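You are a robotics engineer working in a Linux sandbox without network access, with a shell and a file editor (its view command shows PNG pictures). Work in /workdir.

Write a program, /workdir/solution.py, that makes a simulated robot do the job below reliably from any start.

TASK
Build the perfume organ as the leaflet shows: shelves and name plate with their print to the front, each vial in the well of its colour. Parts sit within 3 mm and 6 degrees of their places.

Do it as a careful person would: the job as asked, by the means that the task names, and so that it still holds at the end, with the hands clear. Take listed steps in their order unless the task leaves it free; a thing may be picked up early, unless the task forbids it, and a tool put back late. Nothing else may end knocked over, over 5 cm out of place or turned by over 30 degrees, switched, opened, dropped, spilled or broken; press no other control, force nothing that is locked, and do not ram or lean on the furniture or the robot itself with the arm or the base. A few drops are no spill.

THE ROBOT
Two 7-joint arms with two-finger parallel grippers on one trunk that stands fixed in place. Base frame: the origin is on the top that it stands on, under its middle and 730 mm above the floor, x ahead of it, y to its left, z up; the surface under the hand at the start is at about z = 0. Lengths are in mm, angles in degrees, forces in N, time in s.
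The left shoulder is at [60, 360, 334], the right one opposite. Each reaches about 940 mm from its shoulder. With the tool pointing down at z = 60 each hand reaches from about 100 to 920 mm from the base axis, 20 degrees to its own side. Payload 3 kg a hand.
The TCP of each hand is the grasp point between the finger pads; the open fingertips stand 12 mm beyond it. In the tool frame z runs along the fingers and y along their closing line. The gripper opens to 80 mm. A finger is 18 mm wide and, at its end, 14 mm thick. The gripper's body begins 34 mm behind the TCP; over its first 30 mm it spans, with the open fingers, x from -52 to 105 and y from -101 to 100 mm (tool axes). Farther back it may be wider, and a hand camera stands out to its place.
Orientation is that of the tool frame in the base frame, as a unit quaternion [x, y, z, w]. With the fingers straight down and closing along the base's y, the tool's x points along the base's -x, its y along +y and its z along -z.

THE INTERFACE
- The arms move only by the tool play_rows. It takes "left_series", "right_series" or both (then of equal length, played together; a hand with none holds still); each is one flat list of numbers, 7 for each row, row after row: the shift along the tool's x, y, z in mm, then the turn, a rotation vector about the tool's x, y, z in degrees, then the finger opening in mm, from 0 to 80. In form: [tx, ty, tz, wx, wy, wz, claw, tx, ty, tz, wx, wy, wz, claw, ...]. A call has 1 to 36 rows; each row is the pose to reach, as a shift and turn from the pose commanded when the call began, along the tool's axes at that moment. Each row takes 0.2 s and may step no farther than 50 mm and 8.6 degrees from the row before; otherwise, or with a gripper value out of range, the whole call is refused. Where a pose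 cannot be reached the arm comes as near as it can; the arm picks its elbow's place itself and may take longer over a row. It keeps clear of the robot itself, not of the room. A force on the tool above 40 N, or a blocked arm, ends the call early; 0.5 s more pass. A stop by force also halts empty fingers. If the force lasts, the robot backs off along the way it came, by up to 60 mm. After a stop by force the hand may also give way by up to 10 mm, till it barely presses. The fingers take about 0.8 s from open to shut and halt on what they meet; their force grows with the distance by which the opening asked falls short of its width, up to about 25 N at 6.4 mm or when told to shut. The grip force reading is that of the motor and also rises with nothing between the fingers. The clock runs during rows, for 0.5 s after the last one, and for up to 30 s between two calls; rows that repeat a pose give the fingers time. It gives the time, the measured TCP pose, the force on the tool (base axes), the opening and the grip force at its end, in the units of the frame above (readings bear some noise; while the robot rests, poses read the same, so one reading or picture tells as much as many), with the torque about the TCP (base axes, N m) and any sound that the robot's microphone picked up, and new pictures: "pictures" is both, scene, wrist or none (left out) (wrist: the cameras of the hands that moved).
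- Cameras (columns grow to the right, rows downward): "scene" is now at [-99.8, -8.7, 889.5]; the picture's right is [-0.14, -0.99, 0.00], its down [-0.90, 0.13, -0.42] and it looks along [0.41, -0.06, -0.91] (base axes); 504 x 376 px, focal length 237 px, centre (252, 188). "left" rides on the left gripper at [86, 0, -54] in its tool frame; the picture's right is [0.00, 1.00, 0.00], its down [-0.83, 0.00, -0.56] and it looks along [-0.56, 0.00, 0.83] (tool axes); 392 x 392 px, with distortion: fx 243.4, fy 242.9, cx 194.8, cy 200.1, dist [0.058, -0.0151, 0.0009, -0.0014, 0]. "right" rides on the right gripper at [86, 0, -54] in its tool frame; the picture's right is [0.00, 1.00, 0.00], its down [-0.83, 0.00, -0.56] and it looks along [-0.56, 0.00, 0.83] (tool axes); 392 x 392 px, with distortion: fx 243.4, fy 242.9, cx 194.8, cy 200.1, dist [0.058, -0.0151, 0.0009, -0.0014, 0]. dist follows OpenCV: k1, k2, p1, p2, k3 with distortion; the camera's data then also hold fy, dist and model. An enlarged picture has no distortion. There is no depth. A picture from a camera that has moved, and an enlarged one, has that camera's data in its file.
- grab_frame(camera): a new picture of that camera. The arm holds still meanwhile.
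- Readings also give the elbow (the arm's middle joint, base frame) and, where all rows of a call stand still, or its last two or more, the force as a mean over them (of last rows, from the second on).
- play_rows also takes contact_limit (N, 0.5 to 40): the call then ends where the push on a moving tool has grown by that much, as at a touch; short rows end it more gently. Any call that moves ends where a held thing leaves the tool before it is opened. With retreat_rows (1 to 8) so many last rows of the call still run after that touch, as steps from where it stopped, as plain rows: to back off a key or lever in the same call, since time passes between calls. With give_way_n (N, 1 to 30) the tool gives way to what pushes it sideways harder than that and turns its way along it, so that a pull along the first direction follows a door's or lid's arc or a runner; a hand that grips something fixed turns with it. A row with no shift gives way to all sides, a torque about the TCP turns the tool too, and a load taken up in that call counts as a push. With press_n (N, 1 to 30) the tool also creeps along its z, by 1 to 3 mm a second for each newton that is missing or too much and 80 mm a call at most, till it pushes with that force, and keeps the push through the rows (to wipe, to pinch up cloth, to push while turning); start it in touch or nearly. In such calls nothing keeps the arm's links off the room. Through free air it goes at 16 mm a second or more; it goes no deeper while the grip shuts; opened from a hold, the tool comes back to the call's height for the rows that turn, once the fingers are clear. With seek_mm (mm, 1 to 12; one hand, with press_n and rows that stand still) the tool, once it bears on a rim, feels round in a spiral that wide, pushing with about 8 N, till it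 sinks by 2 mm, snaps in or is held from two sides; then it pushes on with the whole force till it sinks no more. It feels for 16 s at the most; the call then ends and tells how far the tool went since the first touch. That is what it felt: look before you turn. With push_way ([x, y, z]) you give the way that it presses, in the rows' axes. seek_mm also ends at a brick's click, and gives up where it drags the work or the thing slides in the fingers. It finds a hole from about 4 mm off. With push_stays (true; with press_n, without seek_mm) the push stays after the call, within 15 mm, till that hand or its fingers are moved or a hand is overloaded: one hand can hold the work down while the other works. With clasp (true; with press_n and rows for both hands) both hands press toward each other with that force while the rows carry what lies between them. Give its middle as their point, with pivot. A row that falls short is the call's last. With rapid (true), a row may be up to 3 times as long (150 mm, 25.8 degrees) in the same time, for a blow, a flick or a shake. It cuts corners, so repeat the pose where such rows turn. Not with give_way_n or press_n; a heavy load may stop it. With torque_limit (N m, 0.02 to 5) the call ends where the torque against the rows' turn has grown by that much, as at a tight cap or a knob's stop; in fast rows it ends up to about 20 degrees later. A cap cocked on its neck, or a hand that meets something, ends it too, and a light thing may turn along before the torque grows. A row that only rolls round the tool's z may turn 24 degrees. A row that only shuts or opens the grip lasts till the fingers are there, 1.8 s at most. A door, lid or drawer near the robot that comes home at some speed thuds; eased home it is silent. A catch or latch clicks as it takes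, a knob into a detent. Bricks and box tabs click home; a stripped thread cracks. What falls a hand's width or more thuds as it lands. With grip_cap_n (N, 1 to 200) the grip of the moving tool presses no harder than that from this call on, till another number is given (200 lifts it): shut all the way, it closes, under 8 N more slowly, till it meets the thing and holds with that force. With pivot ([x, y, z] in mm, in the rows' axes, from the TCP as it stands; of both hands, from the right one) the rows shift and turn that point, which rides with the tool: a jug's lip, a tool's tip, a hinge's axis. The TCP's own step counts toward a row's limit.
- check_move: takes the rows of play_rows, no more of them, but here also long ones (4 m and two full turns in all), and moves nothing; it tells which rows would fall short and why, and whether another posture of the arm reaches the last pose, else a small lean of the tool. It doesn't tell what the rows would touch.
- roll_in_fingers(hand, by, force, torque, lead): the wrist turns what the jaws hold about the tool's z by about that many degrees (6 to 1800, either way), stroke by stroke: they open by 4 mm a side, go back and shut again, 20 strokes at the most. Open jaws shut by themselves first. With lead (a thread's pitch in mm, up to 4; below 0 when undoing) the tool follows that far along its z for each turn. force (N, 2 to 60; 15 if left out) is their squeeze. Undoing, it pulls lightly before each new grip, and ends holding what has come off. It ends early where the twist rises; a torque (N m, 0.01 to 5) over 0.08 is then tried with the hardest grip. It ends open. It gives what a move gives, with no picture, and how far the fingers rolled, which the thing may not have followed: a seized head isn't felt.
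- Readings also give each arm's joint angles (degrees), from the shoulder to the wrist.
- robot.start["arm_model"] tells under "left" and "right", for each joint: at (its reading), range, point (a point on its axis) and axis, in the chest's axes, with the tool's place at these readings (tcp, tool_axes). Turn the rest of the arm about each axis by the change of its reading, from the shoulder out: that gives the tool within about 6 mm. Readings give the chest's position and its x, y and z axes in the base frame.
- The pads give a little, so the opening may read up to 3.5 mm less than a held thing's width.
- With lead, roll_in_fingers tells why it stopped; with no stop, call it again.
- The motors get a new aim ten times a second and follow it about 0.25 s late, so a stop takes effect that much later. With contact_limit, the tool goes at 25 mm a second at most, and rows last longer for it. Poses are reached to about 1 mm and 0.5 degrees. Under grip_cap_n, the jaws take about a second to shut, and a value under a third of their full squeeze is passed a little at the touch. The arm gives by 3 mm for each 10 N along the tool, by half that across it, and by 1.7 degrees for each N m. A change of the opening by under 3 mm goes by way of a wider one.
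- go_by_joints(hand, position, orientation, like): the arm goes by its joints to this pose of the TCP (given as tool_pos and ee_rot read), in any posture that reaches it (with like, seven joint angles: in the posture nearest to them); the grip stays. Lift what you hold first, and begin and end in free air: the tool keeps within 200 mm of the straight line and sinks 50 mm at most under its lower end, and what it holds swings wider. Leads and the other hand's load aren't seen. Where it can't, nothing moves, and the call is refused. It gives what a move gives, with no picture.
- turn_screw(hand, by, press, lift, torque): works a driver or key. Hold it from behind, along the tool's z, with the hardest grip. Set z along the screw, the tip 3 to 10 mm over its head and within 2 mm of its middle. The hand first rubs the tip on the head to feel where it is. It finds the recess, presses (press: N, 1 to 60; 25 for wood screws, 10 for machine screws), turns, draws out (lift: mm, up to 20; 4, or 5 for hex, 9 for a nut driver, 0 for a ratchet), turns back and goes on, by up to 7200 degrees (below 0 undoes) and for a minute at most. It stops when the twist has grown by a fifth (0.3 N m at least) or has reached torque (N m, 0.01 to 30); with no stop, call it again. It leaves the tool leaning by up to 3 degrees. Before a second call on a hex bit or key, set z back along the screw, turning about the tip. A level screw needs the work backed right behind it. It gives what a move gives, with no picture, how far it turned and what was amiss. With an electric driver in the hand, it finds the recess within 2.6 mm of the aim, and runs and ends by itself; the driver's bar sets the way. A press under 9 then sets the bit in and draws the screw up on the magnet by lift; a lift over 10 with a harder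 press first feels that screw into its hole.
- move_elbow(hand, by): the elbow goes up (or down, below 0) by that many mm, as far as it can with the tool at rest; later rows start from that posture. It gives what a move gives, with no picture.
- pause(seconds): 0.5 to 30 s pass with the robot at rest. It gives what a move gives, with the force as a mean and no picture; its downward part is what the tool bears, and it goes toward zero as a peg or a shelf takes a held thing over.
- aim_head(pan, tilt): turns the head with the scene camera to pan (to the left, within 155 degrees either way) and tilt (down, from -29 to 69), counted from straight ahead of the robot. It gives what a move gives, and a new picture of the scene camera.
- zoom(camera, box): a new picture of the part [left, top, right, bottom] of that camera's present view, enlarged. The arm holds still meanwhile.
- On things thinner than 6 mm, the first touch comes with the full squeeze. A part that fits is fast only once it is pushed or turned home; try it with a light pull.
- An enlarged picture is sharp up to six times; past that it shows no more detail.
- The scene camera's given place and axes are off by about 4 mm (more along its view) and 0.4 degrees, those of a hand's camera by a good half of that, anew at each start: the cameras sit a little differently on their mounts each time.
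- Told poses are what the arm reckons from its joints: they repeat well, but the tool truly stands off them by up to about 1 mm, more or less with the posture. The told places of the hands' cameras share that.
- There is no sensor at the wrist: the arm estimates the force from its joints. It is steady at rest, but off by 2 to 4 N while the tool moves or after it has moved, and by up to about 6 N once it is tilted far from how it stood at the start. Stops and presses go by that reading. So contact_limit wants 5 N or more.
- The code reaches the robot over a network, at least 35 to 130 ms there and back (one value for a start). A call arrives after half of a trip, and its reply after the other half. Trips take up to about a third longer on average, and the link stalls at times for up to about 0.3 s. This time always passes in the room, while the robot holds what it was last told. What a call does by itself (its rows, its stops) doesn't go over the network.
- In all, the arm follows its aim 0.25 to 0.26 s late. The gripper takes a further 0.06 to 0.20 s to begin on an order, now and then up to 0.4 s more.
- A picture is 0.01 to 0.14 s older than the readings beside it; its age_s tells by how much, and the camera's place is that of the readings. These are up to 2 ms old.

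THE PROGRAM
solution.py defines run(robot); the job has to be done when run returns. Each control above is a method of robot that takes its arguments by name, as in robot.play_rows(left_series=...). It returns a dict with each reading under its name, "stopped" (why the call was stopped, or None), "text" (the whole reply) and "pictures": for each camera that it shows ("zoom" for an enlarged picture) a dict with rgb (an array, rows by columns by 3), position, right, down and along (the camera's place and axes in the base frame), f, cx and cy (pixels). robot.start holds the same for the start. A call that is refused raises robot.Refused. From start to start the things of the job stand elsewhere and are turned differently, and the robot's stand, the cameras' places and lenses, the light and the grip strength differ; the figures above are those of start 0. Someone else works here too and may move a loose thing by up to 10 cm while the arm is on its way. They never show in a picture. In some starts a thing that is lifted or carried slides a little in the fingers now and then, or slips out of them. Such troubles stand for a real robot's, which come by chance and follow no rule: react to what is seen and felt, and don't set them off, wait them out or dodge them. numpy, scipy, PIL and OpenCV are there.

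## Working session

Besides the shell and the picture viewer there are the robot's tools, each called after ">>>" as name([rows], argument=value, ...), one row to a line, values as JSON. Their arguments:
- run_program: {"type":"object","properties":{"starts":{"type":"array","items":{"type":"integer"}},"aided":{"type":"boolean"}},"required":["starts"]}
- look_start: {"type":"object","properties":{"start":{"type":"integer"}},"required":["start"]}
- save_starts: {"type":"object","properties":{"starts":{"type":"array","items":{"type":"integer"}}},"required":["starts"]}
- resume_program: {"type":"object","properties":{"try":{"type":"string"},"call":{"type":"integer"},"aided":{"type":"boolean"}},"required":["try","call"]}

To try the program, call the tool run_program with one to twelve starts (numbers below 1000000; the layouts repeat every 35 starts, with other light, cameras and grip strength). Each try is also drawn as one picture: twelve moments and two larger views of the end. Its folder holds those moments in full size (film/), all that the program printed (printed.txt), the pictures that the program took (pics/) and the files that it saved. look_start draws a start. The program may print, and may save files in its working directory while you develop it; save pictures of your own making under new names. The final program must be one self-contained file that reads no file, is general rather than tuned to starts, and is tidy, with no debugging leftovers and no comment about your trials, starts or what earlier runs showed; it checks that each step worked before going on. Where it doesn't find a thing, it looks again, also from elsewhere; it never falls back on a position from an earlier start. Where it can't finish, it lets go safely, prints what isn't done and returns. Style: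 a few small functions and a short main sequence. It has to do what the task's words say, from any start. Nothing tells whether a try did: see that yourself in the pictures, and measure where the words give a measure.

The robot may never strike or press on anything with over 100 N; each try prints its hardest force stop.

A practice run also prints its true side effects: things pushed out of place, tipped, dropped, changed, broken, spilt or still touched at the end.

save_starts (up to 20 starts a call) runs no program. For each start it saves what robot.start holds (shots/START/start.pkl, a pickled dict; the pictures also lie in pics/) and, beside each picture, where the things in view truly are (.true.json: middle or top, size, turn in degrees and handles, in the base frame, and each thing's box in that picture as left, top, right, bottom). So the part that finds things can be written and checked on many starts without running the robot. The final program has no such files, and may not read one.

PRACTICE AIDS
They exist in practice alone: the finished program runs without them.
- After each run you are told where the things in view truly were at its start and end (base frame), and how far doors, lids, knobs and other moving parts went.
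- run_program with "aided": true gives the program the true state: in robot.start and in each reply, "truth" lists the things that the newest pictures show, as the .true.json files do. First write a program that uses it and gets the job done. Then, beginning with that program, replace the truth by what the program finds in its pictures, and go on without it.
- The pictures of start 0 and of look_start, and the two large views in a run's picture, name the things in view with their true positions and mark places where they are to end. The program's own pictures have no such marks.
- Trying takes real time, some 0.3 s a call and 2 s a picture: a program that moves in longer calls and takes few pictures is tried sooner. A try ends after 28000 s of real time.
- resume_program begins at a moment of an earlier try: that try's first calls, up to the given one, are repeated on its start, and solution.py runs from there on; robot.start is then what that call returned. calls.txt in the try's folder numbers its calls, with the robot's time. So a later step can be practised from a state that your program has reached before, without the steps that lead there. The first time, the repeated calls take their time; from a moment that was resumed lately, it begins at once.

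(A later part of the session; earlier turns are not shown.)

```bash
cd /workdir; cat src/g_bench.py
```

```text
# ---------------------------------------------------------------- getting about

LIFT, HOVER = 30, 70
DETOURS = np.r_[[[[0, 0], [0, 0]], [[90, 0], [0, 0]]], np.random.default_rng(0).uniform(-1, 1, (20, 2, 2)) * [[130], [60]]]
TABLE = Shape(boxes=[(-100, 740, -500, 480, -50, 0)]), np.eye(4)
FIXTURES = [(Shape(boxes=[(735, 800, -900, 900, 0, 900)]), np.eye(4)),  # the wall
            (Shape(boxes=[(0, 200, -260, 260, -100, 260)]), shift(x=528) @ turn(y=29)),  # the leaflet
            (Shape(boxes=[(-150, 72, -30, 30, 80, 125)], rods=[(-10, 0, 55, 0, 400)]
                   + [(60, y, 95, 0, 420) for y in (-360, 360)]), np.eye(4))]  # the robot's mast and shoulders


class Room:
    """Where the parts are, and the arms' ways between them. One arm works while the other waits aside."""

    def __init__(self, robot):
        self.parts = make_kit()
        self.base = self.parts[0]
        self.arms = [Arm(robot, name) for name in ("left", "right")]
        self.busy = None

    @property
    def holder(self):
        return next((arm for arm in self.arms if arm.load), None)

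    @property
    def built(self):
        return [part for part in self.parts if part.done]

    def solids(self, *but):
        return [p.solid for p in self.parts if p.pose is not None and p not in but]

    def is_clear(self, arm, poses, load, fixtures, gap=12):
        """Whether the hand and its load stay that far off everything else at all these poses."""
        others = self.solids(load and load.part) + fixtures + [TABLE]
        moving = [(hand_shape(arm.opening), np.eye(4))] + ([(load.part.shape, load.hold)] if load else [])
        return all(clearance(shape, tool @ hold, others, gap) >= gap for tool in poses for shape, hold in moving)

    def way_to(self, arm, goal, load=None, lead=(), tail=(), detours=DETOURS[:1]):
        """The lowest clear way up, over and down to the goal, between a lead and a tail; None if there is none.
        A detour tells how far it slants on the way up and on the way down."""
        start = [arm.aim, *lead][-1]
        for detour in detours:
            refusals = 0
            for height in min(start[2, 3], goal[2, 3]) + np.arange(0, 251, 25):
                a, b = (shift(*slant, max(0, height - p[2, 3])) @ p for p, slant in zip((start, goal), detour))
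                up, down = straight(start, a), straight(b, goal)
                for laps in (0, -1, 1) if refusals < 3 and self.is_clear(arm, [a], load, []) else ():
                    cruise = arm.chain.arc(a, b, laps)
                    way = [*lead, *up, *cruise, *down, goal, *tail]
                    if arm.chain.ease_along(way, arm.joints) < 2 - 2 * detour[1].any():
                        continue
                    slants = (straight(start, a, 8) + straight(b, goal, 8)) if detour.any() else []
                    if not (self.is_clear(arm, cruise, load, FIXTURES) and self.is_clear(arm, slants, load, FIXTURES, 2)):
                        break
                    if arm.reaches(way):
                        return way
                    refusals += 1
        return None

    def travel(self, arm, goal):
        way = self.way_to(arm, goal, arm.load, detours=DETOURS)
        if not way:
            raise Trouble(f"the {arm.name} arm finds no way")
        arm.follow(way)

    def call_up(self, arm):
        if self.busy and arm is not self.busy:
            self.travel(self.busy, self.busy.rest)
        self.busy = arm

    def rate(self, part, pose, options=None):
        """Those options (arm, grip) that suit the part at that pose, and how well."""
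        others, rated, gaps = self.solids(part) + FIXTURES + [TABLE], {}, {}
        for arm, grip in itertools.product(self.arms, part.grips) if options is None else options:
            tool = grip.upon(pose)
            if grip not in gaps:
                gaps[grip] = clearance(hand_shape(grip.opening), tool, others, 8)
            crowding = max([280, 230] - norm((carry(tool, np.array([WRIST, LENS])) - arm.shoulder * [1, -1, 1])[:, :2]))
            if gaps[grip] > 1.5 and crowding < 85 and (ease := arm.chain.ease_at(tool)) > 4:
                strain = max(crowding, 0) / 6 + max(norm((carry(tool, WRIST) - arm.shoulder)[:2]) - 720, 0) / 12
                rated[arm, grip] = min(ease, 16) + gaps[grip] - grip.cost - strain + 3 * (arm is self.busy)
        return rated

    def choose(self, part, here, target):
        """The best of the options rated here that also takes the part to the target, or None. Those that fail
        are marked down."""
        there = self.rate(part, target, here)
        for arm, grip in sorted(there, key=lambda option: -min(here[option], there[option]))[:4]:
            self.call_up(arm)
            lead, tool = [], grip.upon(part.pose)
            if not arm.load:
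                arm.opening = grip.opening
                lead = self.way_to(arm, tool @ shift(z=-45), tail=[tool, shift(z=LIFT) @ tool])
            if lead is not None and self.way_to(arm, shift(z=HOVER) @ target @ grip.pose, Load(part, grip), lead,
                                                [target @ grip.pose], DETOURS[:2]):
                return arm, grip
            here[arm, grip] -= 15 if lead is not None else 100
        return None


# ---------------------------------------------------------------- looking

TILES = [rectangle(x, y, 0, 160, 250) for x in (180, 480) for y in (-250, 250)]


class Lookout(Room):
    def __init__(self, robot):
        super().__init__(robot)
        self.head = Camera(robot, "scene", robot.aim_head(pan=0, tilt=63)["pictures"]["scene"])
        self.plan = None

    def move_organ(self, after):
        """Takes note that the base is at that pose, with all that is built on it."""
        for part in self.built[1:]:
            part.pose = level(after) @ inv(self.base.pose) @ part.pose
        self.base.pose = level(after)

    def look_down(self):
        self.call_up(None)
        self.plan = Plan([self.head.enlarge(self.head.whole.pose, tile, 0)[0] for tile in TILES])
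        return self.plan

    def plans(self):
        """The table as the head sees it and then, if the hands are empty, as each of them does from its side."""
        yield self.look_down()
        for arm in () if self.holder else self.arms:
            self.call_up(arm)
            self.travel(arm, shift(430, arm.shoulder[1], 330) @ downward(90 * np.sign(arm.shoulder[1])))
            yield Plan([arm.look(tile) for tile in TILES])

    def survey(self):
        """Looks for the organ and the loose parts. What does not show is left where it was last seen."""
        loose = [] if self.holder else [part for part in self.parts if not part.done]
        missing, found = {part: part.pose for part in sorted(loose, key=lambda p: -len(p.rests_on) - len(p.shape.rods))}, False
        for plan in self.plans():
            found = found or self.find_organ(plan)
            for part in list(missing):
                doubt = spread((3, 3, 1.5), (part.roll, part.roll / 3 + 1, 2))
                pose = plan.locate(part.shape, part.rests, doubt, self.solids(*missing) + FIXTURES, missing[part])
                if pose is not None:
                    part.pose = pose
                    del missing[part]
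            if found and not missing:
                break
        if self.base.pose is None:
            raise Trouble("the base is not to be seen")

    def find_organ(self, plan):
        """Finds the base with what is built on it; of these parts, the topmost are in doubt unless they show."""
        built = self.built
        pose = plan.locate(joined(built), self.base.rests, spread((3, 3, 1), (0.3, 0.3, 1.5)), FIXTURES, self.base.pose)
        if pose is None:
            return False
        self.move_organ(pose)
        for part in () if self.holder else built[1:]:
            if not any(part in other.rests_on for other in built):
                part.done = plan.judge(part.shape, part.pose, spread(3, 1), self.solids(part))[0] > 0
        return True

    def face_labels(self):
        """The vials come packed with their labels facing the same way as the sides."""
        for part in self.parts:
            if "vial" in part.name and part.pose is not None and self.parts[1].pose is not None:
                part.pose = part.pose @ turn(z=heading(self.parts[1].pose) - heading(part.pose))

    def refit(self, part, views, doubt, arm, guess=None):
        return fit(part.shape, part.pose if guess is None else guess, views, doubt, self.solids(part) + [arm.solid])

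    def inspect(self, arm, part, tool, guesses):
        """The pose of the part, which is near one of the guesses (the likeliest first), as seen from two places above the tool's pose."""
        self.call_up(arm)
        views = []
        for post in [shift(z=85) @ tool @ shift(x, y) for x, y in ((0, -35), (0, 35), (0, 0), (35, 0))] + [tool @ shift(z=-45)]:
            if len(views) < 2 and (way := self.way_to(arm, post)):
                arm.follow(way)
                views.append(arm.look(part.corners))
        views = views or [arm.look(part.corners)]
        fits = [self.refit(part, views, spread(5, (part.roll / 2 + 1, 2, 3)), arm, guess) for guess in guesses]
        pose, share = fits[np.argmax([share - 0.1 * k for k, (_, share) in enumerate(fits)])]
        if share < 0.45:
            part.pose = part.pose if part is self.base or part.placed_with else None
            raise Trouble(f"the {part.name} is not where it was")
        twins = [pose @ turn(z=180)] if part.two_faced else []
        return max([pose, *twins], key=lambda p: hue_match(part.shape, p, views, self.solids(part)))

    def sight_seat(self, arm, doubt):
        """Looks at the organ, and closely at what the load is to rest on."""
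        unders, built = arm.load.part.rests_on, self.built
        view = arm.look(np.vstack([under.corners for under in unders]))
        pose, share = fit(joined(built), self.base.pose, [view], spread((doubt, doubt, 1), (0.25, 0.25, doubt / 3)),
                          self.solids(*built) + [arm.solid])
        if share < 0.45:
            raise Trouble("the organ is not where it was")
        self.move_organ(pose)
        for under in unders:
            if under is not self.base:
                under.pose, _ = self.refit(under, [view], spread(0.7, (0.3, 0.3, 0.4)), arm)

    def sight_load(self, arm):
        """Looks how the load lies in the hand. That it has slid along the fingers, or even turned between them,
        is believed only where it fits clearly better."""
        part, grip, axes = arm.load.part, arm.load.grip, np.kron(np.eye(2), arm.load.hold[:3, :3])
        view = arm.look(part.corners)
        doubts = spread(0.4, 0.3), spread((0.5, 0.3, 5), (0.3, 0.7, 0.3)), spread((4, 0.3, 5), (0.3, 5, 0.3))
        fits = [self.refit(part, [view], axes.T @ doubt @ axes, arm, arm.pose @ arm.load.hold) for doubt in doubts]
        part.pose, share = fits[np.argmax(np.subtract([share for _, share in fits], (0, 0.03, 0.2)))]
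        if share > 0.45:
            arm.load.grip = replace(grip, pose=inv(part.pose) @ arm.pose)
        return share > 0.45


# ---------------------------------------------------------------- building

class Bench(Lookout):
    def get_ready(self):
        for arm in self.arms:
            self.travel(arm, arm.rest)
            arm.calibrate()
        self.survey()
        self.face_labels()

    def free_slide(self, wanted):
        """The greater part of that shift that the base can make over bare table."""
        rim = carry(self.base.pose, loop(rectangle(0, 0, 0, 118, 95), 8.0)[:, :3])
        for share in np.linspace(20 / norm(wanted), 1, 30):
            points = rim + share * wanted
            if not self.plan.bare(points[self.base.shape.distance(carry(inv(self.base.pose), points)) > 12]):
                break
        return share * wanted

    def make_room(self):
        """Pushes the base to where the hands have room on all its sides."""
        base, pose = self.base, self.base.pose
        wanted = 340 - 40 * pose[1, 0] - pose[0, 3]
        if abs(wanted) < 45 or self.holder:
            return
        self.look_down()
        slide = max((self.free_slide(wanted * np.array([1, slope, 0])) for slope in (0, -0.15, 0.15)), key=lambda s: abs(s[0]))
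        behind = {grip: aside for grip in base.grips for at in [(pose @ grip.pose - pose)[:3, 3]]
                  if at @ slide < 0 and (aside := abs(np.cross(at, unit(slide))[2])) < 75}
        rated = self.rate(base, pose, itertools.product(self.arms, behind))
        for stroke, widest in ((slide, 45), (min(45, norm(slide)) * unit(slide), 75)) if norm(slide) > 30 else ():
            options = {(arm, grip): rating - behind[grip] / 5 for (arm, grip), rating in rated.items() if behind[grip] < widest}
            if choice := self.choose(base, options, shift(*stroke) @ pose):
                self.push(*choice, stroke)
                self.survey()
                return self.make_room() if norm((base.pose - pose)[:3, 3]) > 20 else None

    def push(self, arm, grip, slide):
        self.move_organ(self.inspect(arm, self.base, self.base.pose @ grip.pose, [self.base.pose]))
        self.travel(arm, self.base.pose @ grip.pose @ shift(z=-45))
        if not arm.glide(self.base.pose @ grip.pose, 3, contact_limit=7):
            arm.glide(shift(*slide + [0, 0, 2]) @ arm.aim, 5, contact_limit=25)
            arm.glide(shift(*-3 * unit(slide)) @ arm.aim @ shift(z=-20), 4)

    def bare_spots(self, part):
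        """Poses in which the part can stand on the bare table, or with its middle on a bare tray; the central ones first."""
        half = np.ptp(part.shape.corners, axis=0)[:2] / 2 + 7
        grounds = {z: np.array([[x, y, 0] for x in np.arange(-a, a, 4) for y in np.arange(-b, b, 4)])
                   for z, (a, b) in ((0, half), (TRAY_TOP, np.minimum(half, 60)))}
        for x, y in sorted(itertools.product(range(150, 520, 24), range(-400, 401, 50)), key=lambda p: np.hypot(p[0] - 350, p[1])):
            for z, yaw in itertools.product(grounds, range(0, 360, 45)):
                pose = shift(x, y, z) @ turn(z=yaw)
                if self.plan.bare(carry(pose, grounds[z]), z) and clearance(part.shape, pose, self.solids(part) + FIXTURES) > 18:
                    yield pose

    def halts(self, part, here):
        """Bare spots to which an option rated here can take the part and from which another takes it home."""
        home, rated = self.rate(part, part.goal, [o for o in itertools.product(self.arms, part.grips) if o[1].homing]), []
        first, second = (sorted(options, key=options.get)[-6:] for options in (here, home))
        for spot in self.bare_spots(part) if first and second else ():
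            if sum(worth > 9 for worth, _ in rated) < 12 and (onward := self.rate(part, spot, second)) and (there := self.rate(part, spot, first)):
                rated.append((min(max(min(onward[o], home[o]) for o in onward), max(there.values()) + 10), spot))
        return [spot for _, spot in sorted(rated, key=lambda r: -round(r[0] / 2))[:12]]

    def route(self, part):
        """An arm and a grip for the part, and the spot where it changes grips if that one cannot bring it home."""
        holder, failed = self.holder, [arm for arm, _ in part.attempts]
        here = {(holder, holder.load.grip): 0} if holder else self.rate(part, part.pose)
        here = {o: rating - 8 * part.attempts.count(o) for o, rating in here.items() if failed.count(o[0]) < 2} or here
        direct = {o: rating for o, rating in here.items() if o[1].homing and not (holder and holder.load.tries > 1)}
        if choice := self.choose(part, direct, part.goal):
            return *choice, None
        self.look_down()
        for spot in self.halts(part, here):
            if choice := self.choose(part, here, spot):
                return *choice, spot
        raise Trouble(f"no hand can bring the {part.name} to its place")

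    def pick(self, arm, part, grip):
        self.travel(arm, grip.upon(part.pose) @ shift(z=-45))
        pose, share = self.refit(part, [arm.look(part.corners)], spread((1, 1, 0.3), 0.3), arm)
        if share < 0.45:
            raise Trouble(f"the {part.name} is not where it was")
        part.pose = pose
        tool = grip.upon(part.pose)
        if why := arm.glide(tool @ shift(z=-14), 10) or arm.glide(tool, 2.5, contact_limit=7):
            raise Trouble(why)
        arm.grip(0.0)
        if abs(arm.gap - grip.width) > 3.8:
            arm.grip(grip.opening)
            raise Trouble(f"the fingers missed the {part.name}")
        part.attempts = ()
        arm.load = Load(part, replace(grip, pose=inv(grip.stance(part.pose)) @ arm.pose, righting=0))
        arm.follow(straight(arm.aim, shift(z=LIFT) @ arm.aim, 5) + [shift(z=LIFT) @ arm.aim])
        if not arm.holds:
            raise Trouble(f"the {part.name} has slipped")

    def fetch(self, part):
        """Gets the part into a hand, after a close look. Returns that arm and the spot where it changes grips."""
        for _ in range(3):
            arm, grip, spot = self.route(part)
            if arm.load:
                return arm, spot
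            part.attempts += ((arm, grip),)
            guess = part.pose
            part.pose = self.inspect(arm, part, grip.upon(guess), [guess])
            here = self.rate(part, part.pose, [(arm, grip)])
            if norm(between(guess, part.pose)) < 25 and self.choose(part, here, part.goal if spot is None else spot):
                self.pick(arm, part, grip)
                return arm, spot
        raise Trouble(f"the {part.name} cannot be got into a good grip")

    def release(self, arm):
        load, arm.load = arm.load, None
        arm.grip(load.grip.opening)
        arm.glide(arm.aim @ shift(z=-30), 6)

    def set_down(self, arm, spot):
        self.travel(arm, shift(z=HOVER) @ spot @ arm.load.grip.pose)
        self.sight_load(arm)
        arm.follow(straight(arm.aim, shift(z=20) @ spot @ arm.load.grip.pose, 10, 3))
        arm.glide(shift(z=-6) @ spot @ arm.load.grip.pose, 2, contact_limit=5)
        self.release(arm)

    def sink(self, arm, tool, above):
        """Lowers the hand to the tool's pose; where its load meets a rim, it tries a little to the side."""
        for k in range(10):
            aside = shift(*0.5 * np.sqrt(k) * np.array([np.cos(2.4 * k), np.sin(2.4 * k)]))
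            if why := arm.glide(shift(z=above) @ aside @ tool, 3, contact_limit=10):
                raise Trouble(why)
            arm.glide(shift(z=-1.5) @ aside @ tool, 1.0, contact_limit=5)
            if not arm.holds:
                raise Trouble(f"the {arm.load.part.name} has slipped")
            if (arm.pose - tool)[2, 3] < above / 5:
                return aside
        raise Trouble(f"the {arm.load.part.name} does not go in")

    def line_up(self, arm):
        """Brings the load to just above its place, looking at both on the way."""
        load, part = arm.load, arm.load.part
        self.travel(arm, part.above(HOVER) @ load.grip.pose)
        for doubt in (4, 1):
            self.sight_seat(arm, doubt)
            if not self.sight_load(arm) or clearance(hand_shape(arm.gap), part.goal @ load.grip.pose, self.solids(part)) < -0.5:
                raise Trouble(f"the {part.name} lies badly in the hand")
            if doubt > 1:
                arm.follow(straight(arm.aim, part.above(part.depth + 14) @ load.grip.pose, 5, 2), contact_limit=10)

    def put(self, arm):
        arm.load.tries += 1
        self.line_up(arm)
        part, grip = arm.load.part, arm.load.grip
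        if grip.corner is None:
            self.sink(arm, part.goal @ grip.pose, part.depth + 3)
        else:
            def corner_at(x, z, tilt):
                return shift(z=z) @ part.goal @ grip.corner @ shift(x) @ turn(y=tilt) @ inv(grip.corner) @ grip.pose
            aside = self.sink(arm, corner_at(-2.5, part.depth - 4, 3), 7)
            arm.glide(aside @ corner_at(0.8, part.depth - 4, 3), 1.5)
            arm.glide(aside @ corner_at(0.8, part.depth - 4, 0), 1.5)
            arm.glide(aside @ corner_at(0.3, -1.5, 0), 1.0, contact_limit=5)
        part.placed_with = arm, grip
        self.release(arm)

    def bring(self, part):
        """Takes the part to its place, by way of a bare spot if need be."""
        for _ in range(3):
            arm, spot = self.fetch(part)
            if spot is None:
                return self.put(arm)
            self.set_down(arm, spot)
        raise Trouble(f"the {part.name} cannot be got into a good grip")

    def install(self, part):
        """Sees to it that the part sits in its place. Tells whether it had to be moved."""
        if part.pose is None:
            raise Trouble(f"the {part.name} is not to be seen")
        if moved := bool(self.holder or not (part.placed_with and part.seated)):
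            self.make_room()
            self.bring(part)
        arm, grip = part.placed_with
        part.pose = self.inspect(arm, part, part.goal @ grip.pose, [part.seat, shift(z=part.depth) @ part.goal])
        part.done = part.seated
        if not part.done:
            raise Trouble(f"the {part.name} does not sit right")
        return moved

    def take_stock(self):
        """Feels whether the load is still in the hand, and looks where everything is."""
        if arm := self.holder:
            arm.grip(0.0)
            if arm.gap < 2:
                arm.load.part.pose, arm.load = None, None
        self.survey()

    def build(self):
        """Looks over the table and installs what is missing. Tells whether there was nothing left to move."""
        self.take_stock() if self.plan else self.get_ready()
        return not any([self.install(part) for part in self.parts if not part.done])

    def clear_away(self):
        """Sets down what a hand still holds, and takes the hands out of the way."""
        if arm := self.holder:
            part, here = arm.load.part, {(arm, arm.load.grip): 0}
            spot = next((spot for spot in self.bare_spots(part) if self.choose(part, here, spot)), None)
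            if spot is not None:
                self.set_down(arm, spot)
        self.call_up(None)


def attempt(robot, work):
    """What the work returns; None, with a word on why, if it went wrong."""
    try:
        return work()
    except (Trouble, robot.Refused) as why:
        print(why)
        return None


def run(robot):
    bench, progress = Bench(robot), []
    while not attempt(robot, bench.build):
        progress.append(len(bench.built))
        if progress.count(progress[-1]) > 5 or len(progress) > 30:
            break
    attempt(robot, bench.clear_away)
    print("not done:", [part.name for part in bench.parts if not part.done])
```

```bash
cd /workdir; ls dev; cat dev/log.py dev/lib.py dev/fake.py dev/t36.py dev/sum.sh dev/build.py dev/ed.py
```

```text
a.txt
b.txt
base.py
build.py
cache_10.pkl
cache_12.pkl
cache_14.pkl
cache_15.pkl
cache_19.pkl
cache_3.pkl
cache_4.pkl
cache_5.pkl
cache_6.pkl
cache_8.pkl
e1.py
e2.py
e3.py
e30.py
e31.py
e32.py
e33.py
e34.py
e35.py
ed.py
fake.py
feas.py
feas2.py
feas3.py
kin.py
lib.py
log.py
m.png
m2.png
m_aid.py
m_cal.py
m_drag.py
m_pl.py
m_probe.py
many.sh
mont.py
rect.py
refine.py
sheet.py
src_v1
src_v2
src_v3
st0.py
stress.py
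sum.sh
surveyed.pkl
syn.py
t1.py
t10.py
t11.py
t12.py
t13.py
t14.py
t15.py
t16.py
t17.py
t18.py
t19.py
t2.py
t20.py
t21.py
t22.py
t23.py
t24.py
t25.py
t26.py
t27.py
t3.py
t30.py
t31.py
t32.py
t33.py
t34.py
t35.py
t36.py
t37.py
t38.py
t39.py
t4.py
t40.py
t5.py
t6.py
t7.py
t8.py
t9.py
x.py
import pickle,time,builtins,traceback,os
np.set_printoptions(suppress=True,precision=2,linewidth=200)
LOG=open('log.txt','w'); CLOCK=[0,0]
T0=time.time()
def log(*a): builtins.print('%4.0f'%(time.time()-T0),'%4.0f #%d'%tuple(CLOCK),*a,file=LOG,flush=True)
def print(*a): log('PRINT',*a); builtins.print(*a)
def brief(p): return None if p is None else np.r_[p[:3,3],heading(p),np.degrees(np.arccos(np.clip(abs(p[2,2]),0,1)))].round(1)
def draw(view,items,solids,k=1.5):
    im=cv2.resize(np.clip(view.rgb,0,255).astype(np.uint8),None,fx=k,fy=k,interpolation=cv2.INTER_CUBIC)
    for shape,pose in items:
        s=Scan(shape,pose,view,[x for x in solids if x[1] is not pose],0)
        if len(s.at):
            o,c=s.nearest_edges()
            for p,oo,cc in zip(s.at,o,c):
                cv2.circle(im,tuple(np.rint((p*k-.5)*4).astype(int)),4 if k>1 else 2,(0,255,0) if abs(oo)<1.3 and cc>.3 else (255,0,0),-1,cv2.LINE_AA,2)
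    return im
NF=[0,0]
def state(b): return {p.name:(p.pose,p.done,p.placed_with and (p.placed_with[0].name,p.placed_with[1].__dict__)) for p in b.parts}
_refit=Lookout.refit
def refit(self,part,views,doubt,arm,guess=None):
    g=part.pose if guess is None else guess; r=_refit(self,part,views,doubt,arm,guess); NF[0]+=1
    solids=self.solids(part)+[(hand_shape(arm.gap),arm.pose)]
    if views:
        im=np.hstack([draw(v,[(part.shape,r[0])],solids) for v in views]); cv2.putText(im,'%d %s %.2f'%(NF[0],part.name,r[1]),(4,18),0,.6,(255,255,0),2)
        cv2.imwrite('fit%03d.jpg'%NF[0],im[...,::-1])
    pickle.dump(dict(name=part.name,guess=g,views=[dict(v.__dict__,rgb=v.rgb.astype(np.uint8)) for v in views],doubt=doubt,others=[(p.name,p.pose) for p in self.parts if p is not part and p.pose is not None],hand=(arm.gap,arm.pose),result=r),open('fit%03d.pkl'%NF[0],'wb'))
    log('  fit',NF[0],part.name,'%.2f'%r[1],'d',between(g,r[0]),'at',brief(r[0]))
    return r
Lookout.refit=refit
_fit=fit
def fit(shape,guess,views,doubt,solids=()):
    r=_fit(shape,guess,views,doubt,solids)
    import sys
    if sys._getframe(1).f_code.co_name=='sight_seat':
        NF[0]+=1; im=draw(views[0],[(shape,r[0])],solids); cv2.putText(im,'%d organ %.2f'%(NF[0],r[1]),(4,18),0,.6,(255,255,0),2); cv2.imwrite('fit%03d.jpg'%NF[0],im[...,::-1])
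        b=sys._getframe(1).f_locals['self']; arm=b.holder
        pickle.dump(dict(name='organ',built=[p.name for p in b.built],guess=guess,views=[dict(v.__dict__,rgb=v.rgb.astype(np.uint8)) for v in views],doubt=doubt,others=[(p.name,p.pose) for p in b.parts if not p.done and p.pose is not None],hand=(arm.gap,arm.pose),result=r),open('fit%03d.pkl'%NF[0],'wb'))
        log('  fit',NF[0],'organ','%.2f'%r[1],'d',between(guess,r[0]),'at',brief(r[0]))
    return r
_Plan=Plan.__init__
PL=[]
def _pi(self,views): self.raw=[dict(v.__dict__,rgb=v.rgb.astype(np.uint8)) for v in views]; _Plan(self,views); PL.append(self)
Plan.__init__=_pi
_survey=Lookout.survey
def survey(self):
    before=state(self); NF[1]+=1; PL.clear(); log('survey',NF[1])
    try: _survey(self)
    finally:
        for k,plan in enumerate(PL):
            n='plan%d%s'%(NF[1],'_lr'[k].strip('_'))
            pickle.dump(dict(views=plan.raw,before=before,after=state(self)),open(n+'.pkl','wb'))
            cv2.imwrite(n+'.jpg',draw(plan,self.solids(),self.solids(),1)[...,::-1])
        if PL:
            if len(PL)>1: log('  NOTE hand plans',len(PL)-1)
            for p in self.parts:
                if p.pose is None or before[p.name][0] is None or norm(between(p.pose,before[p.name][0]))>2 or p.done!=before[p.name][1]: log('  NOTE' if NF[1]>1 or p.pose is None else '  seen',p.name,brief(p.pose),p.done)
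Lookout.survey=survey
class Spy:
    def __init__(s,r): s._r=r; s.start=r.start; s.Refused=r.Refused
    def __getattr__(s,n):
        f=getattr(s._r,n)
        def call(**k):
            d=f(**k); CLOCK[0]=d.get('clock',CLOCK[0]); CLOCK[1]+=1
            if n=='check_move' and 'every row' not in d['text']: log('  check:',d['text'][:200].replace('\n',' | '))
            if n in('play_rows','go_by_joints'):
                h=k.get('hand') or ('left' if 'left_series' in k else 'right')
                extra=[l for l in d['text'].split('\n') if not l.startswith(('left_','right_','chest','head','clock','left joints','right joints')) and 'stops so far' not in l[:40]]
                s.last=('   ',h[0],len(k.get(h+'_series',[]))//7,{a:b for a,b in k.items() if 'series' not in a} or '',d[h+'_tool_pos'],'gap',d[h+'_finger_gap'],'F',d[h+'_ft_force'],' | '.join(extra).replace('the force on the tool changed by as much as was asked; the commanded pose now lies on the row\'s line, as far along as the tool got','touch')[:330])
            return d
        return call
for _n in('pick','put','install','route','set_down','clear_away'):
    def _w(f,n):
        def g(self,*a,**k):
            log(n,*[x.name for x in a if hasattr(x,'name')])
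            if n=='install': pickle.dump(dict(parts=state(self),busy=self.busy and self.busy.name,arms=[(x.mount,x.opening) for x in self.arms]),open('state%d.pkl'%CLOCK[1],'wb'))
            r=f(self,*a,**k)
            if n=='route': log('  ->',r[0].name,between(np.eye(4),r[1].pose@turn(x=180)),'' if r[2] is None else ('NOTE spot',brief(r[2])))
            if n=='install': log('  sits',between(a[0].seat,a[0].pose))
            return r
        return g
    if hasattr(Bench,_n): setattr(Bench,_n,_w(getattr(Bench,_n),_n))
_play=Arm.play
def play(self,poses,*a,**k):
    r=_play(self,poses,*a,**k); log(*self.robot.last,'err',(self.pose-poses[-1])[:3,3].round(1),r and 'contact_limit' not in k and 'WHY '+r or '',len(poses)>7 and 'contact_limit' not in k and np.degrees(self.joints).round().astype(int).tolist() or ''); return r
Arm.play=play
_run=run
def run(robot):
    try: _run(Spy(robot))
    except Exception: log('TROUBLE',traceback.format_exc()); raise
import glob,pickle,sys,time
for f in sorted(glob.glob('/workdir/src/*.py')): exec(compile(open(f).read(),f,'exec'))
sys.path.insert(0,'/workdir/dev')
from rect import tile
np.set_printoptions(suppress=True,precision=2,linewidth=170)
def draw(view,items,solids=(),k=2,gain=1.0):
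    im=cv2.resize(np.clip(view.rgb*gain,0,255).astype(np.uint8),None,fx=k,fy=k,interpolation=cv2.INTER_CUBIC)
    for shape,pose in items:
        s=Scan(shape,pose,view,[x for x in list(items)+list(solids) if x[1] is not pose],0)
        if not len(s.at): continue
        o,c=s.nearest_edges()
        for p,oo,cc in zip(s.at,o,c):
            cv2.circle(im,tuple(np.rint((p*k-.5)*4).astype(int)),4,(0,255,0) if abs(oo)<1.3 and cc>.3 else (255,0,0),-1,cv2.LINE_AA,2)
    return im
NAMES={'cream':'cream','pink':'rose','green':'teal'}
def true_pose(t):
    n=t['name']; h=t['size'][2]
    return shift(*t['centre'])@turn(z=t['yaw'])@shift(z=-h/2)
def true_shape(t):
    n=t['name']
    if 'base' in n: return base_shape()
    if 'side' in n: return side_shape()
    if 'shelf' in n: return shelf_shape(NAMES[n.split()[0]])
    if 'vial' in n: return vial_shape(n.split()[0])
    if 'plate' in n: return plate_shape()
def asview(d):
    v=View.__new__(View); v.__dict__.update(d); v.rgb=v.rgb.astype(np.float32); return v
def moved(v,C):
    w=asview(dict(v.__dict__)); w.pose=v.pose@C; return w
KIT={p.name:p for p in make_kit()}
def replay(run,k):
    d=pickle.load(open(f'/workdir/runs/{run}/fit{k:03d}.pkl','rb'))
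    d['views']=[asview(v) for v in d['views']]; d['shape']=joined([KIT[n] for n in d['built']]) if 'built' in d else KIT[d['name']].shape
    d['solids']=[(KIT[n].shape,p) for n,p in d['others']]+([(hand_shape(d['hand'][0]),d['hand'][1])] if d['hand'] else [])
    return d
def brief(p): return np.r_[p[:3,3],heading(p),between(level(p),p)[3:5]].round(2)
from lib import *
class Fake:
    def __init__(s,start): s.start=start
    def check_move(s,**k): return dict(text='every row is in reach')
    def aim_head(s,**k): return s.start
start=pickle.load(open('/workdir/shots/0/start.pkl','rb'))
def follow(arm,way,**k):
    for p in way: arm.joints,_=arm.chain.solve(p,arm.joints,6)
    arm.aim=arm.pose=way[-1]
Arm.follow=follow
def play(arm,poses,opening=None,**k):
    if 'contact_limit' in k and k['contact_limit']==25: b.base.pose=shift(*(poses[-1]-arm.aim)[:3,3]*.95)@b.base.pose; out.append(f'push')
    if poses: follow(arm,poses)
Arm.play=play
import os
def bench(s):
    global b
    b=Bench(Fake(start))
    for a in b.arms: b.travel(a,a.rest)
    V=[View(p) for p in pickle.load(open(f'/workdir/runs/010_start{s}/S.pkl','rb'))['survey']]; b.plan=Plan(V)
    for p,q in zip(b.parts,pickle.load(open(f'/workdir/dev/cache_{s}.pkl','rb'))): p.pose=q
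    return b
def from_run(run,k,which='after'):
    global b
    b=Bench(Fake(start))
    for a in b.arms: b.travel(a,a.rest)
    d=pickle.load(open(f'/workdir/runs/{run}/plan{k}.pkl','rb')); b.plan=Plan([asview(v) for v in d['views']])
    for p in b.parts: p.pose,p.done,_=d[which][p.name]
    b.by={p.name:p for p in b.parts}
    return b
def verbose():
    _w=Room.way_to
    def w(self,arm,goal,load=None,lead=(),tail=(),detours=DETOURS[:1]):
        t=time.time(); r=_w(self,arm,goal,load,lead,tail,detours); start=[arm.aim,*lead][-1]
        print(' ok' if r else ' fail',arm.name,load and load.part.grips.index(load.grip),brief(start)[:4],brief(goal)[:4],'%.1fs'%(time.time()-t),r and (len(r),round(arm.chain.ease_along(r,arm.joints))))
        if r is None:
            for h in (0,100,200):
                a,bb=(shift(z=max(0,h+min(start[2,3],goal[2,3])-q[2,3]))@q for q in (start,goal))
                for laps in (0,-1,1):
                    c=arm.chain.arc(a,bb,laps); e=[round(arm.chain.ease_along(x,arm.joints)) for x in ([*lead,*straight(start,a),*c],[*lead,*straight(start,a),*c,*straight(bb,goal),*tail])]
                    if e[0]>0: print('   ',h,laps,e,self.is_clear(arm,[a],load,[]),''.join(str(int(self.is_clear(arm,[q],load,FIXTURES))) for q in c))
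        return r
    Room.way_to=w
def options(b,p):
    here=b.rate(p,p.pose); home=b.rate(p,p.goal)
    print('here',[(a.name[0],p.grips.index(g),round(v)) for (a,g),v in here.items()]); print('home',[(a.name[0],p.grips.index(g),round(v)) for (a,g),v in home.items()])
from fake import *
import fake
b=from_run('033_start11',2); p=b.by['cream shelf']
print([(q.name,brief(q.pose)[[0,1,3]]) for q in b.parts[:6]])
here=b.rate(p,p.pose)
sp=list(b.bare_spots(p)); print(len(sp),[tuple(brief(s)[[0,1,2,3]].round().astype(int).tolist()) for s in sp])
h=b.halts(p,here); print([(brief(s)[:4],[(a.name[0],p.grips.index(g),round(v)) for (a,g),v in b.rate(p,s,here).items()]) for s in h])
verbose()
for s in h[:3]:
    o={k:v for k,v in here.items() if k[0].name=='left'}
    print(b.choose(p,o,s) is not None)
cv2.imwrite('m.png',b.plan.rgb[...,::-1])
# short summary of a run's log
grep -v "END" /workdir/runs/$1/log.txt | awk '/install|TROUBLE|survey|NOTE/ {print} /fit [0-9]+/ {for(i=1;i<=NF;i++) if($i=="d"&&$(i-1)<0.6) print} /stopped|thud|click/ && !/touch/ {print} /contact_limit.: 5/ {n++; if(n==4) print "   pecks", $0} /put /{n=0}' | cut -c1-${2:-170}
import sys,glob
s=''.join(open(f).read() for f in sorted(glob.glob('/workdir/src/*.py')))
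for f in sys.argv[1:]: s+='\n\n'+open('/workdir/dev/'+f).read()
open('/workdir/solution.py','w').write(s)
compile(s,'solution.py','exec'); print(len(s.split('\n')),'lines')
def sub(f,a,b):
    f='/workdir/'+f; s=open(f).read(); assert s.count(a)==1,(f,a,s.count(a)); open(f,'w').write(s.replace(a,b))
def between_marks(f,a,b,new):
    f='/workdir/'+f; s=open(f).read(); i=s.index(a); j=s.index(b,i) if b else len(s); open(f,'w').write(s[:i]+new+s[j:])
A,B,C,D,E,F,G=('src/'+n+'.py' for n in('a_geometry','b_kit','c_fit','d_search','e_arm','f_parts','g_bench'))
```

```bash
cd /workdir; cat dev/syn.py dev/stress.py dev/many.sh dev/sheet.py; ls runs; ls runs/033* | head -30
```

```text
from fake import *
import json,fake
def layout(s):
    t=json.load(open(glob.glob(f'/workdir/shots/{s}/**/*scene*.true.json',recursive=True)[0])); return t if isinstance(t,list) else t.get('things',t)
class Geo:
    def __init__(s,trays): s.trays=trays
    def bare(s,p,z=0):
        if z:
            ok=np.zeros(len(p),bool)
            for sh,po in s.trays[:1]: ok|=sh.distance(carry(inv(po),p*[1,1,0]+[0,0,6]))<-3
            for sh,po in s.trays[2:]: ok&=sh.distance(carry(inv(po),p*[1,1,0]+[0,0,15]))>3
            return (ok&(p[:,0]<470)&~((abs(p[:,1])>420)&(p[:,0]<330))).mean()>.99
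        ok=(p[:,0]>40)&(p[:,0]<np.where(abs(p[:,1])<260,535,640))&(abs(p[:,1])<470)&~((abs(p[:,1])>420)&(p[:,0]<330))
        for sh,po in s.trays: ok&=sh.distance(carry(inv(po),p*[1,1,0]+[0,0,1]))>3
        return ok.mean()>.96
def reaches(arm,poses):
    o=arm.shoulder*[1,-1,1]
    for p in poses:
        w,l=carry(p,np.array([WRIST,LENS]))
        if norm((w-o)[:2])<222 or norm((l-o)[:2])<170: return False
    return True
Arm.reaches=reaches
def look_down(b): b.call_up(None); b.plan=Geo(b.plan.trays[:2]+[q.solid for q in b.parts if q is b.base or 'shelf' in q.name])
Lookout.look_down=look_down
def make(seed):
    r=np.random.default_rng(seed)
    while 1:
        L,R=layout(r.integers(20)),layout(r.integers(20)); P={}
        for t in L:
            if 'shelf' in t['name']: P[NAMES[t['name'].split()[0]]+' shelf']=true_pose(t)
            if 'plate' in t['name']: P['name plate']=true_pose(t)
        sides=[true_pose(t) for t in R if 'side' in t['name']]
        for t in R:
            if 'vial' in t['name']: P[t['name'].split()[0]+' vial']=true_pose(t)
        if len(sides)<2 or len(P)<13: continue
        P['left side'],P['right side']=sides
        trays=[(Shape([(-128,128,-138,138,0,12)]),level(P['name plate'])@shift(y=-107,z=-4)),(Shape([(-128,128,-128,128,0,12)]),level(P['white vial'])@shift(45,0,-9))]
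        P['base']=shift(r.uniform(200,430),r.uniform(-45,30))@turn(z=90*r.integers(4)+r.uniform(-22,22))
        sol=trays+[(KIT[n].shape,p) for n,p in P.items() if n!='base']+FIXTURES
        if clearance(KIT['base'].shape,P['base'],sol)>10: return P,trays
def syn(seed,upto,base=None):
    P,trays=make(seed); b=fake.b=Bench(Fake(start)); fake.out=[]
    for a in b.arms: b.travel(a,a.rest)
    for p in b.parts: p.pose=P[p.name]
    if base: b.base.pose[0,3]=base
    b.by={p.name:p for p in b.parts}
    for p in b.parts[1:]:
        if p.name==upto: break
        p.pose=p.seat; p.done=True
    b.plan=Geo(trays+[p.solid for p in b.parts if p is b.base or 'shelf' in p.name]); return b,b.by[upto]
def why(b,p,pose):
    others=b.solids(p)+FIXTURES+[TABLE]
    for i,g in enumerate(p.grips):
        tool=g.upon(pose); gap=clearance(hand_shape(g.opening),tool,others,8)
        print(' %d g%.0f'%(i,gap),*([] if gap<1.5 else ['%s e%.0f c%.0f'%(a.name[0],a.chain.ease_at(tool),max([280, 230] - norm((carry(tool, np.array([WRIST, LENS])) - a.shoulder * [1, -1, 1])[:, :2]))) for a in b.arms]),end=';')
    print()
from fake import *
import json,fake
def layout(s):
    t=json.load(open(glob.glob(f'/workdir/shots/{s}/**/*scene*.true.json',recursive=True)[0])); return t if isinstance(t,list) else t.get('things',t)
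class Geo:
    def __init__(s,trays): s.trays=trays
    def bare(s,p,z=0):
        if z:
            ok=np.zeros(len(p),bool)
            for sh,po in s.trays[:1]: ok|=sh.distance(carry(inv(po),p*[1,1,0]+[0,0,6]))<-3
            for sh,po in s.trays[2:]: ok&=sh.distance(carry(inv(po),p*[1,1,0]+[0,0,15]))>3
            return (ok&(p[:,0]<470)&~((abs(p[:,1])>420)&(p[:,0]<330))).mean()>.99
        ok=(p[:,0]>40)&(p[:,0]<np.where(abs(p[:,1])<260,535,640))&(abs(p[:,1])<470)&~((abs(p[:,1])>420)&(p[:,0]<330))
        for sh,po in s.trays: ok&=sh.distance(carry(inv(po),p*[1,1,0]+[0,0,1]))>3
        return ok.mean()>.96
def reaches(arm,poses):
    o=arm.shoulder*[1,-1,1]
    for p in poses:
        w,l=carry(p,np.array([WRIST,LENS]))
        if norm((w-o)[:2])<222 or norm((l-o)[:2])<170: return False
    return True
Arm.reaches=reaches
def look_down(b): b.call_up(None); b.plan=Geo(b.plan.trays[:2]+[q.solid for q in b.parts if q is b.base or 'shelf' in q.name])
Lookout.look_down=look_down
def make(seed):
    r=np.random.default_rng(seed)
    while 1:
        L,R=layout(r.integers(20)),layout(r.integers(20)); P={}
        for t in L:
            if 'shelf' in t['name']: P[NAMES[t['name'].split()[0]]+' shelf']=true_pose(t)
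            if 'plate' in t['name']: P['name plate']=true_pose(t)
        sides=[true_pose(t) for t in R if 'side' in t['name']]
        for t in R:
            if 'vial' in t['name']: P[t['name'].split()[0]+' vial']=true_pose(t)
        if len(sides)<2 or len(P)<13: continue
        P['left side'],P['right side']=sides
        trays=[(Shape([(-128,128,-138,138,0,12)]),level(P['name plate'])@shift(y=-107,z=-4)),(Shape([(-128,128,-128,128,0,12)]),level(P['white vial'])@shift(45,0,-9))]
        P['base']=shift(r.uniform(200,430),r.uniform(-45,30))@turn(z=90*r.integers(4)+r.uniform(-22,22))
        sol=trays+[(KIT[n].shape,p) for n,p in P.items() if n!='base']+FIXTURES
        if clearance(KIT['base'].shape,P['base'],sol)>10: return P,trays
for seed in range(int(sys.argv[1]),int(sys.argv[2])):
    P,trays=make(seed); b=fake.b=Bench(Fake(start)); out=fake.out=[]
    for a in b.arms: b.travel(a,a.rest)
    for p in b.parts: p.pose=P[p.name]
    b.plan=Geo(trays+[(KIT[n].shape,p) for n,p in P.items() if n=='base' or 'shelf' in n]); pose=b.base.pose; b.survey=b.look_down; b.inspect=lambda arm,part,tool,g:part.pose
    b.make_room(); T=time.time()
    if out: out[:]=['push to %.0f'%b.base.pose[0,3]]; b.plan=Geo(trays+[p.solid for p in b.parts if p is b.base or 'shelf' in p.name])
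    for p in b.parts[1:]:
        fails=0
        for k in range(4):
            t=time.time()
            try:
                arm,g,spot=b.route(p)
                if spot is not None or time.time()-t>8: out.append(f'{p.name} {arm.name[0]}{p.grips.index(g)} {spot is not None and brief(spot)[[0,1,3]]} {time.time()-t:.0f}s')
                b.travel(arm,g.upon(p.pose)@shift(z=-45)); follow(arm,[g.upon(p.pose),shift(z=30)@g.upon(p.pose)]); arm.load=Load(p,g)
                b.travel(arm,shift(z=70)@(p.goal if spot is None else spot)@g.pose); arm.load=None
            except Trouble as e:
                for a in b.arms: a.load=None
                if not fails:
                    fails=1; out.append('retry'); b.plan=Geo(trays+[q.solid for q in b.parts if q is b.base or 'shelf' in q.name]); before=b.base.pose; b.make_room(); after=b.base.pose; b.base.pose=before; b.move_organ(after); continue
                out.append(f'!!! {p.name} {brief(p.pose)[[0,1,3]]}: {e} {time.time()-t:.0f}s')
                for a in b.arms: a.load=None
                break
            if spot is None: break
            p.pose=spot
        p.pose=p.seat; p.done=True
    print(seed,brief(pose)[[0,1,3]].round(),'%.0fs'%(time.time()-T),'; '.join(out),flush=True)
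for s in "$@"; do echo $s; done | xargs -P2 -I{} sh -c 'timeout 280 python3 stress.py {} $(({}+1)) 2>&1 | tail -3'
import sys,cv2,numpy as np
r=sys.argv[1]; ims=[cv2.imread(f'/workdir/runs/{r}/fit{int(k):03d}.jpg') for k in sys.argv[2:]]
P=[]
for im in ims:
    w=588 if im.shape[0]==588 else 756
    P+=[im[:,i:i+w] for i in range(0,im.shape[1],w)]
P=[cv2.resize(p,None,fx=500/max(p.shape),fy=500/max(p.shape),interpolation=cv2.INTER_AREA) for p in P]
c=3 if len(P)>4 else 2
M=np.zeros((-(-len(P)//c)*500,c*500,3),np.uint8)
for k,p in enumerate(P): M[k//c*500:k//c*500+p.shape[0],k%c*500:k%c*500+p.shape[1]]=p
cv2.imwrite('/workdir/dev/m.png',M)
002_start1
003_start0
004_start0
005_start0
006_start0
007_start0
008_start0
009_start0
010_start10
010_start12
010_start14
010_start15
010_start19
010_start3
010_start4
010_start5
010_start6
010_start8
011_start3
011_start4
012_start0
013_start0
014_start0
015_start0
016_start0
017_start0
018_start0
018_start1
019_start0
020_start0
021_start15
021_start6
022_start10
022_start6
023_start10
024_start10
024_start6
025_start6
026_start10
027_start10
027_start5
027_start6
027_start8
028_start5
029_start5
030_start5
031_start5
031_start6
032_start5
032_start6
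033_start11
033_start12
033_start15
033_start16
033_start5
033_start7
runs/033_start11:
calls.txt
film
film.png
fit001.jpg
fit001.pkl
fit002.jpg
fit002.pkl
fit003.jpg
fit003.pkl
fit004.jpg
fit004.pkl
fit005.jpg
fit005.pkl
fit006.jpg
fit006.pkl
fit007.jpg
fit007.pkl
fit008.jpg
fit008.pkl
fit009.jpg
fit009.pkl
fit010.jpg
fit010.pkl
fit011.jpg
fit011.pkl
fit012.jpg
fit012.pkl
fit013.jpg
fit013.pkl
```

```bash
cd /workdir/dev; time timeout 500 python3 t36.py 2>&1 | cut -c1-900 | tail -20
```

```text
[ WARN:0@5.621] global loadsave.cpp:1063 imwrite_ Unsupported depth image for selected encoder is fallbacked to CV_8U.
[('base', array([313.94,   1.88,   1.24])), ('left side', array([218.86,  15.67,   1.09])), ('right side', array([408.43,  19.33,   1.23])), ('cream shelf', array([ 218.1 ,  342.76, -139.88])), ('rose shelf', array([415.45, 255.63, -92.36])), ('teal shelf', array([343.76, 258.78, -92.58]))]
32 [(150, 0, 0, 90), (150, 0, 0, -90), (150, -50, 0, 90), (150, -50, 0, -90), (150, 50, 0, 90), (150, 50, 0, -90), (150, -100, 0, 90), (150, -100, 0, -90), (150, 100, 0, 90), (150, 100, 0, -90), (150, -150, 0, 90), (150, -150, 0, 180), (150, -150, 0, -90), (150, -150, 0, -45), (150, 150, 0, 90), (150, 150, 0, -90), (270, 250, 12, 90), (270, 250, 12, -90), (150, -200, 0, 135), (150, -200, 0, -45), (150, 200, 0, 45), (150, 200, 0, -135), (198, -250, 0, 90), (198, -250, 0, -90), (150, -250, 0, 135), (150, -250, 0, -45), (198, -300, 0, 90), (198, -300, 0, -90), (198, -350, 0, 90), (198, -350, 0, -90), (198, -400, 0, 90), (198, -400, 0, -90)]
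[(array([270., 250.,  12.,  90.]), [('l', 38, 4), ('r', 10, 14), ('r', 34, 11), ('r', 39, 11)]), (array([150., -50.,   0.,  90.]), [('r', 10, 8)]), (array([150., 150.,   0.,  90.]), [('r', 10, 11)]), (array([150.,  50.,   0., -90.]), [('r', 34, 4), ('r', 39, 0)]), (array([ 150., -100.,    0.,  -90.]), [('r', 10, 4)]), (array([ 150., -100.,    0.,   90.]), [('r', 10, 2)]), (array([270., 250.,  12., -90.]), [('r', 10, 2), ('r', 34, 0), ('r', 39, 0)]), (array([150., 100.,   0., -90.]), [('r', 10, -1), ('r', 34, -4)])]
 ok left None [ 220.  800.  420. -120.] [ 300.28  414.68   68.89 -141.31] 0.0s (18, 9)
 fail left 38 [ 281.13  397.11   62.16 -141.31] [270. 165. 100.  90.] 1.1s None
    0 0 [9, 9] True 000000000000011111
    100 0 [8, 8] True 000000000000011111
    200 0 [8, 8] True 000000000000011111
False
False
False
real	0m5.792s
user	0m5.879s
sys	0m0.132s
```

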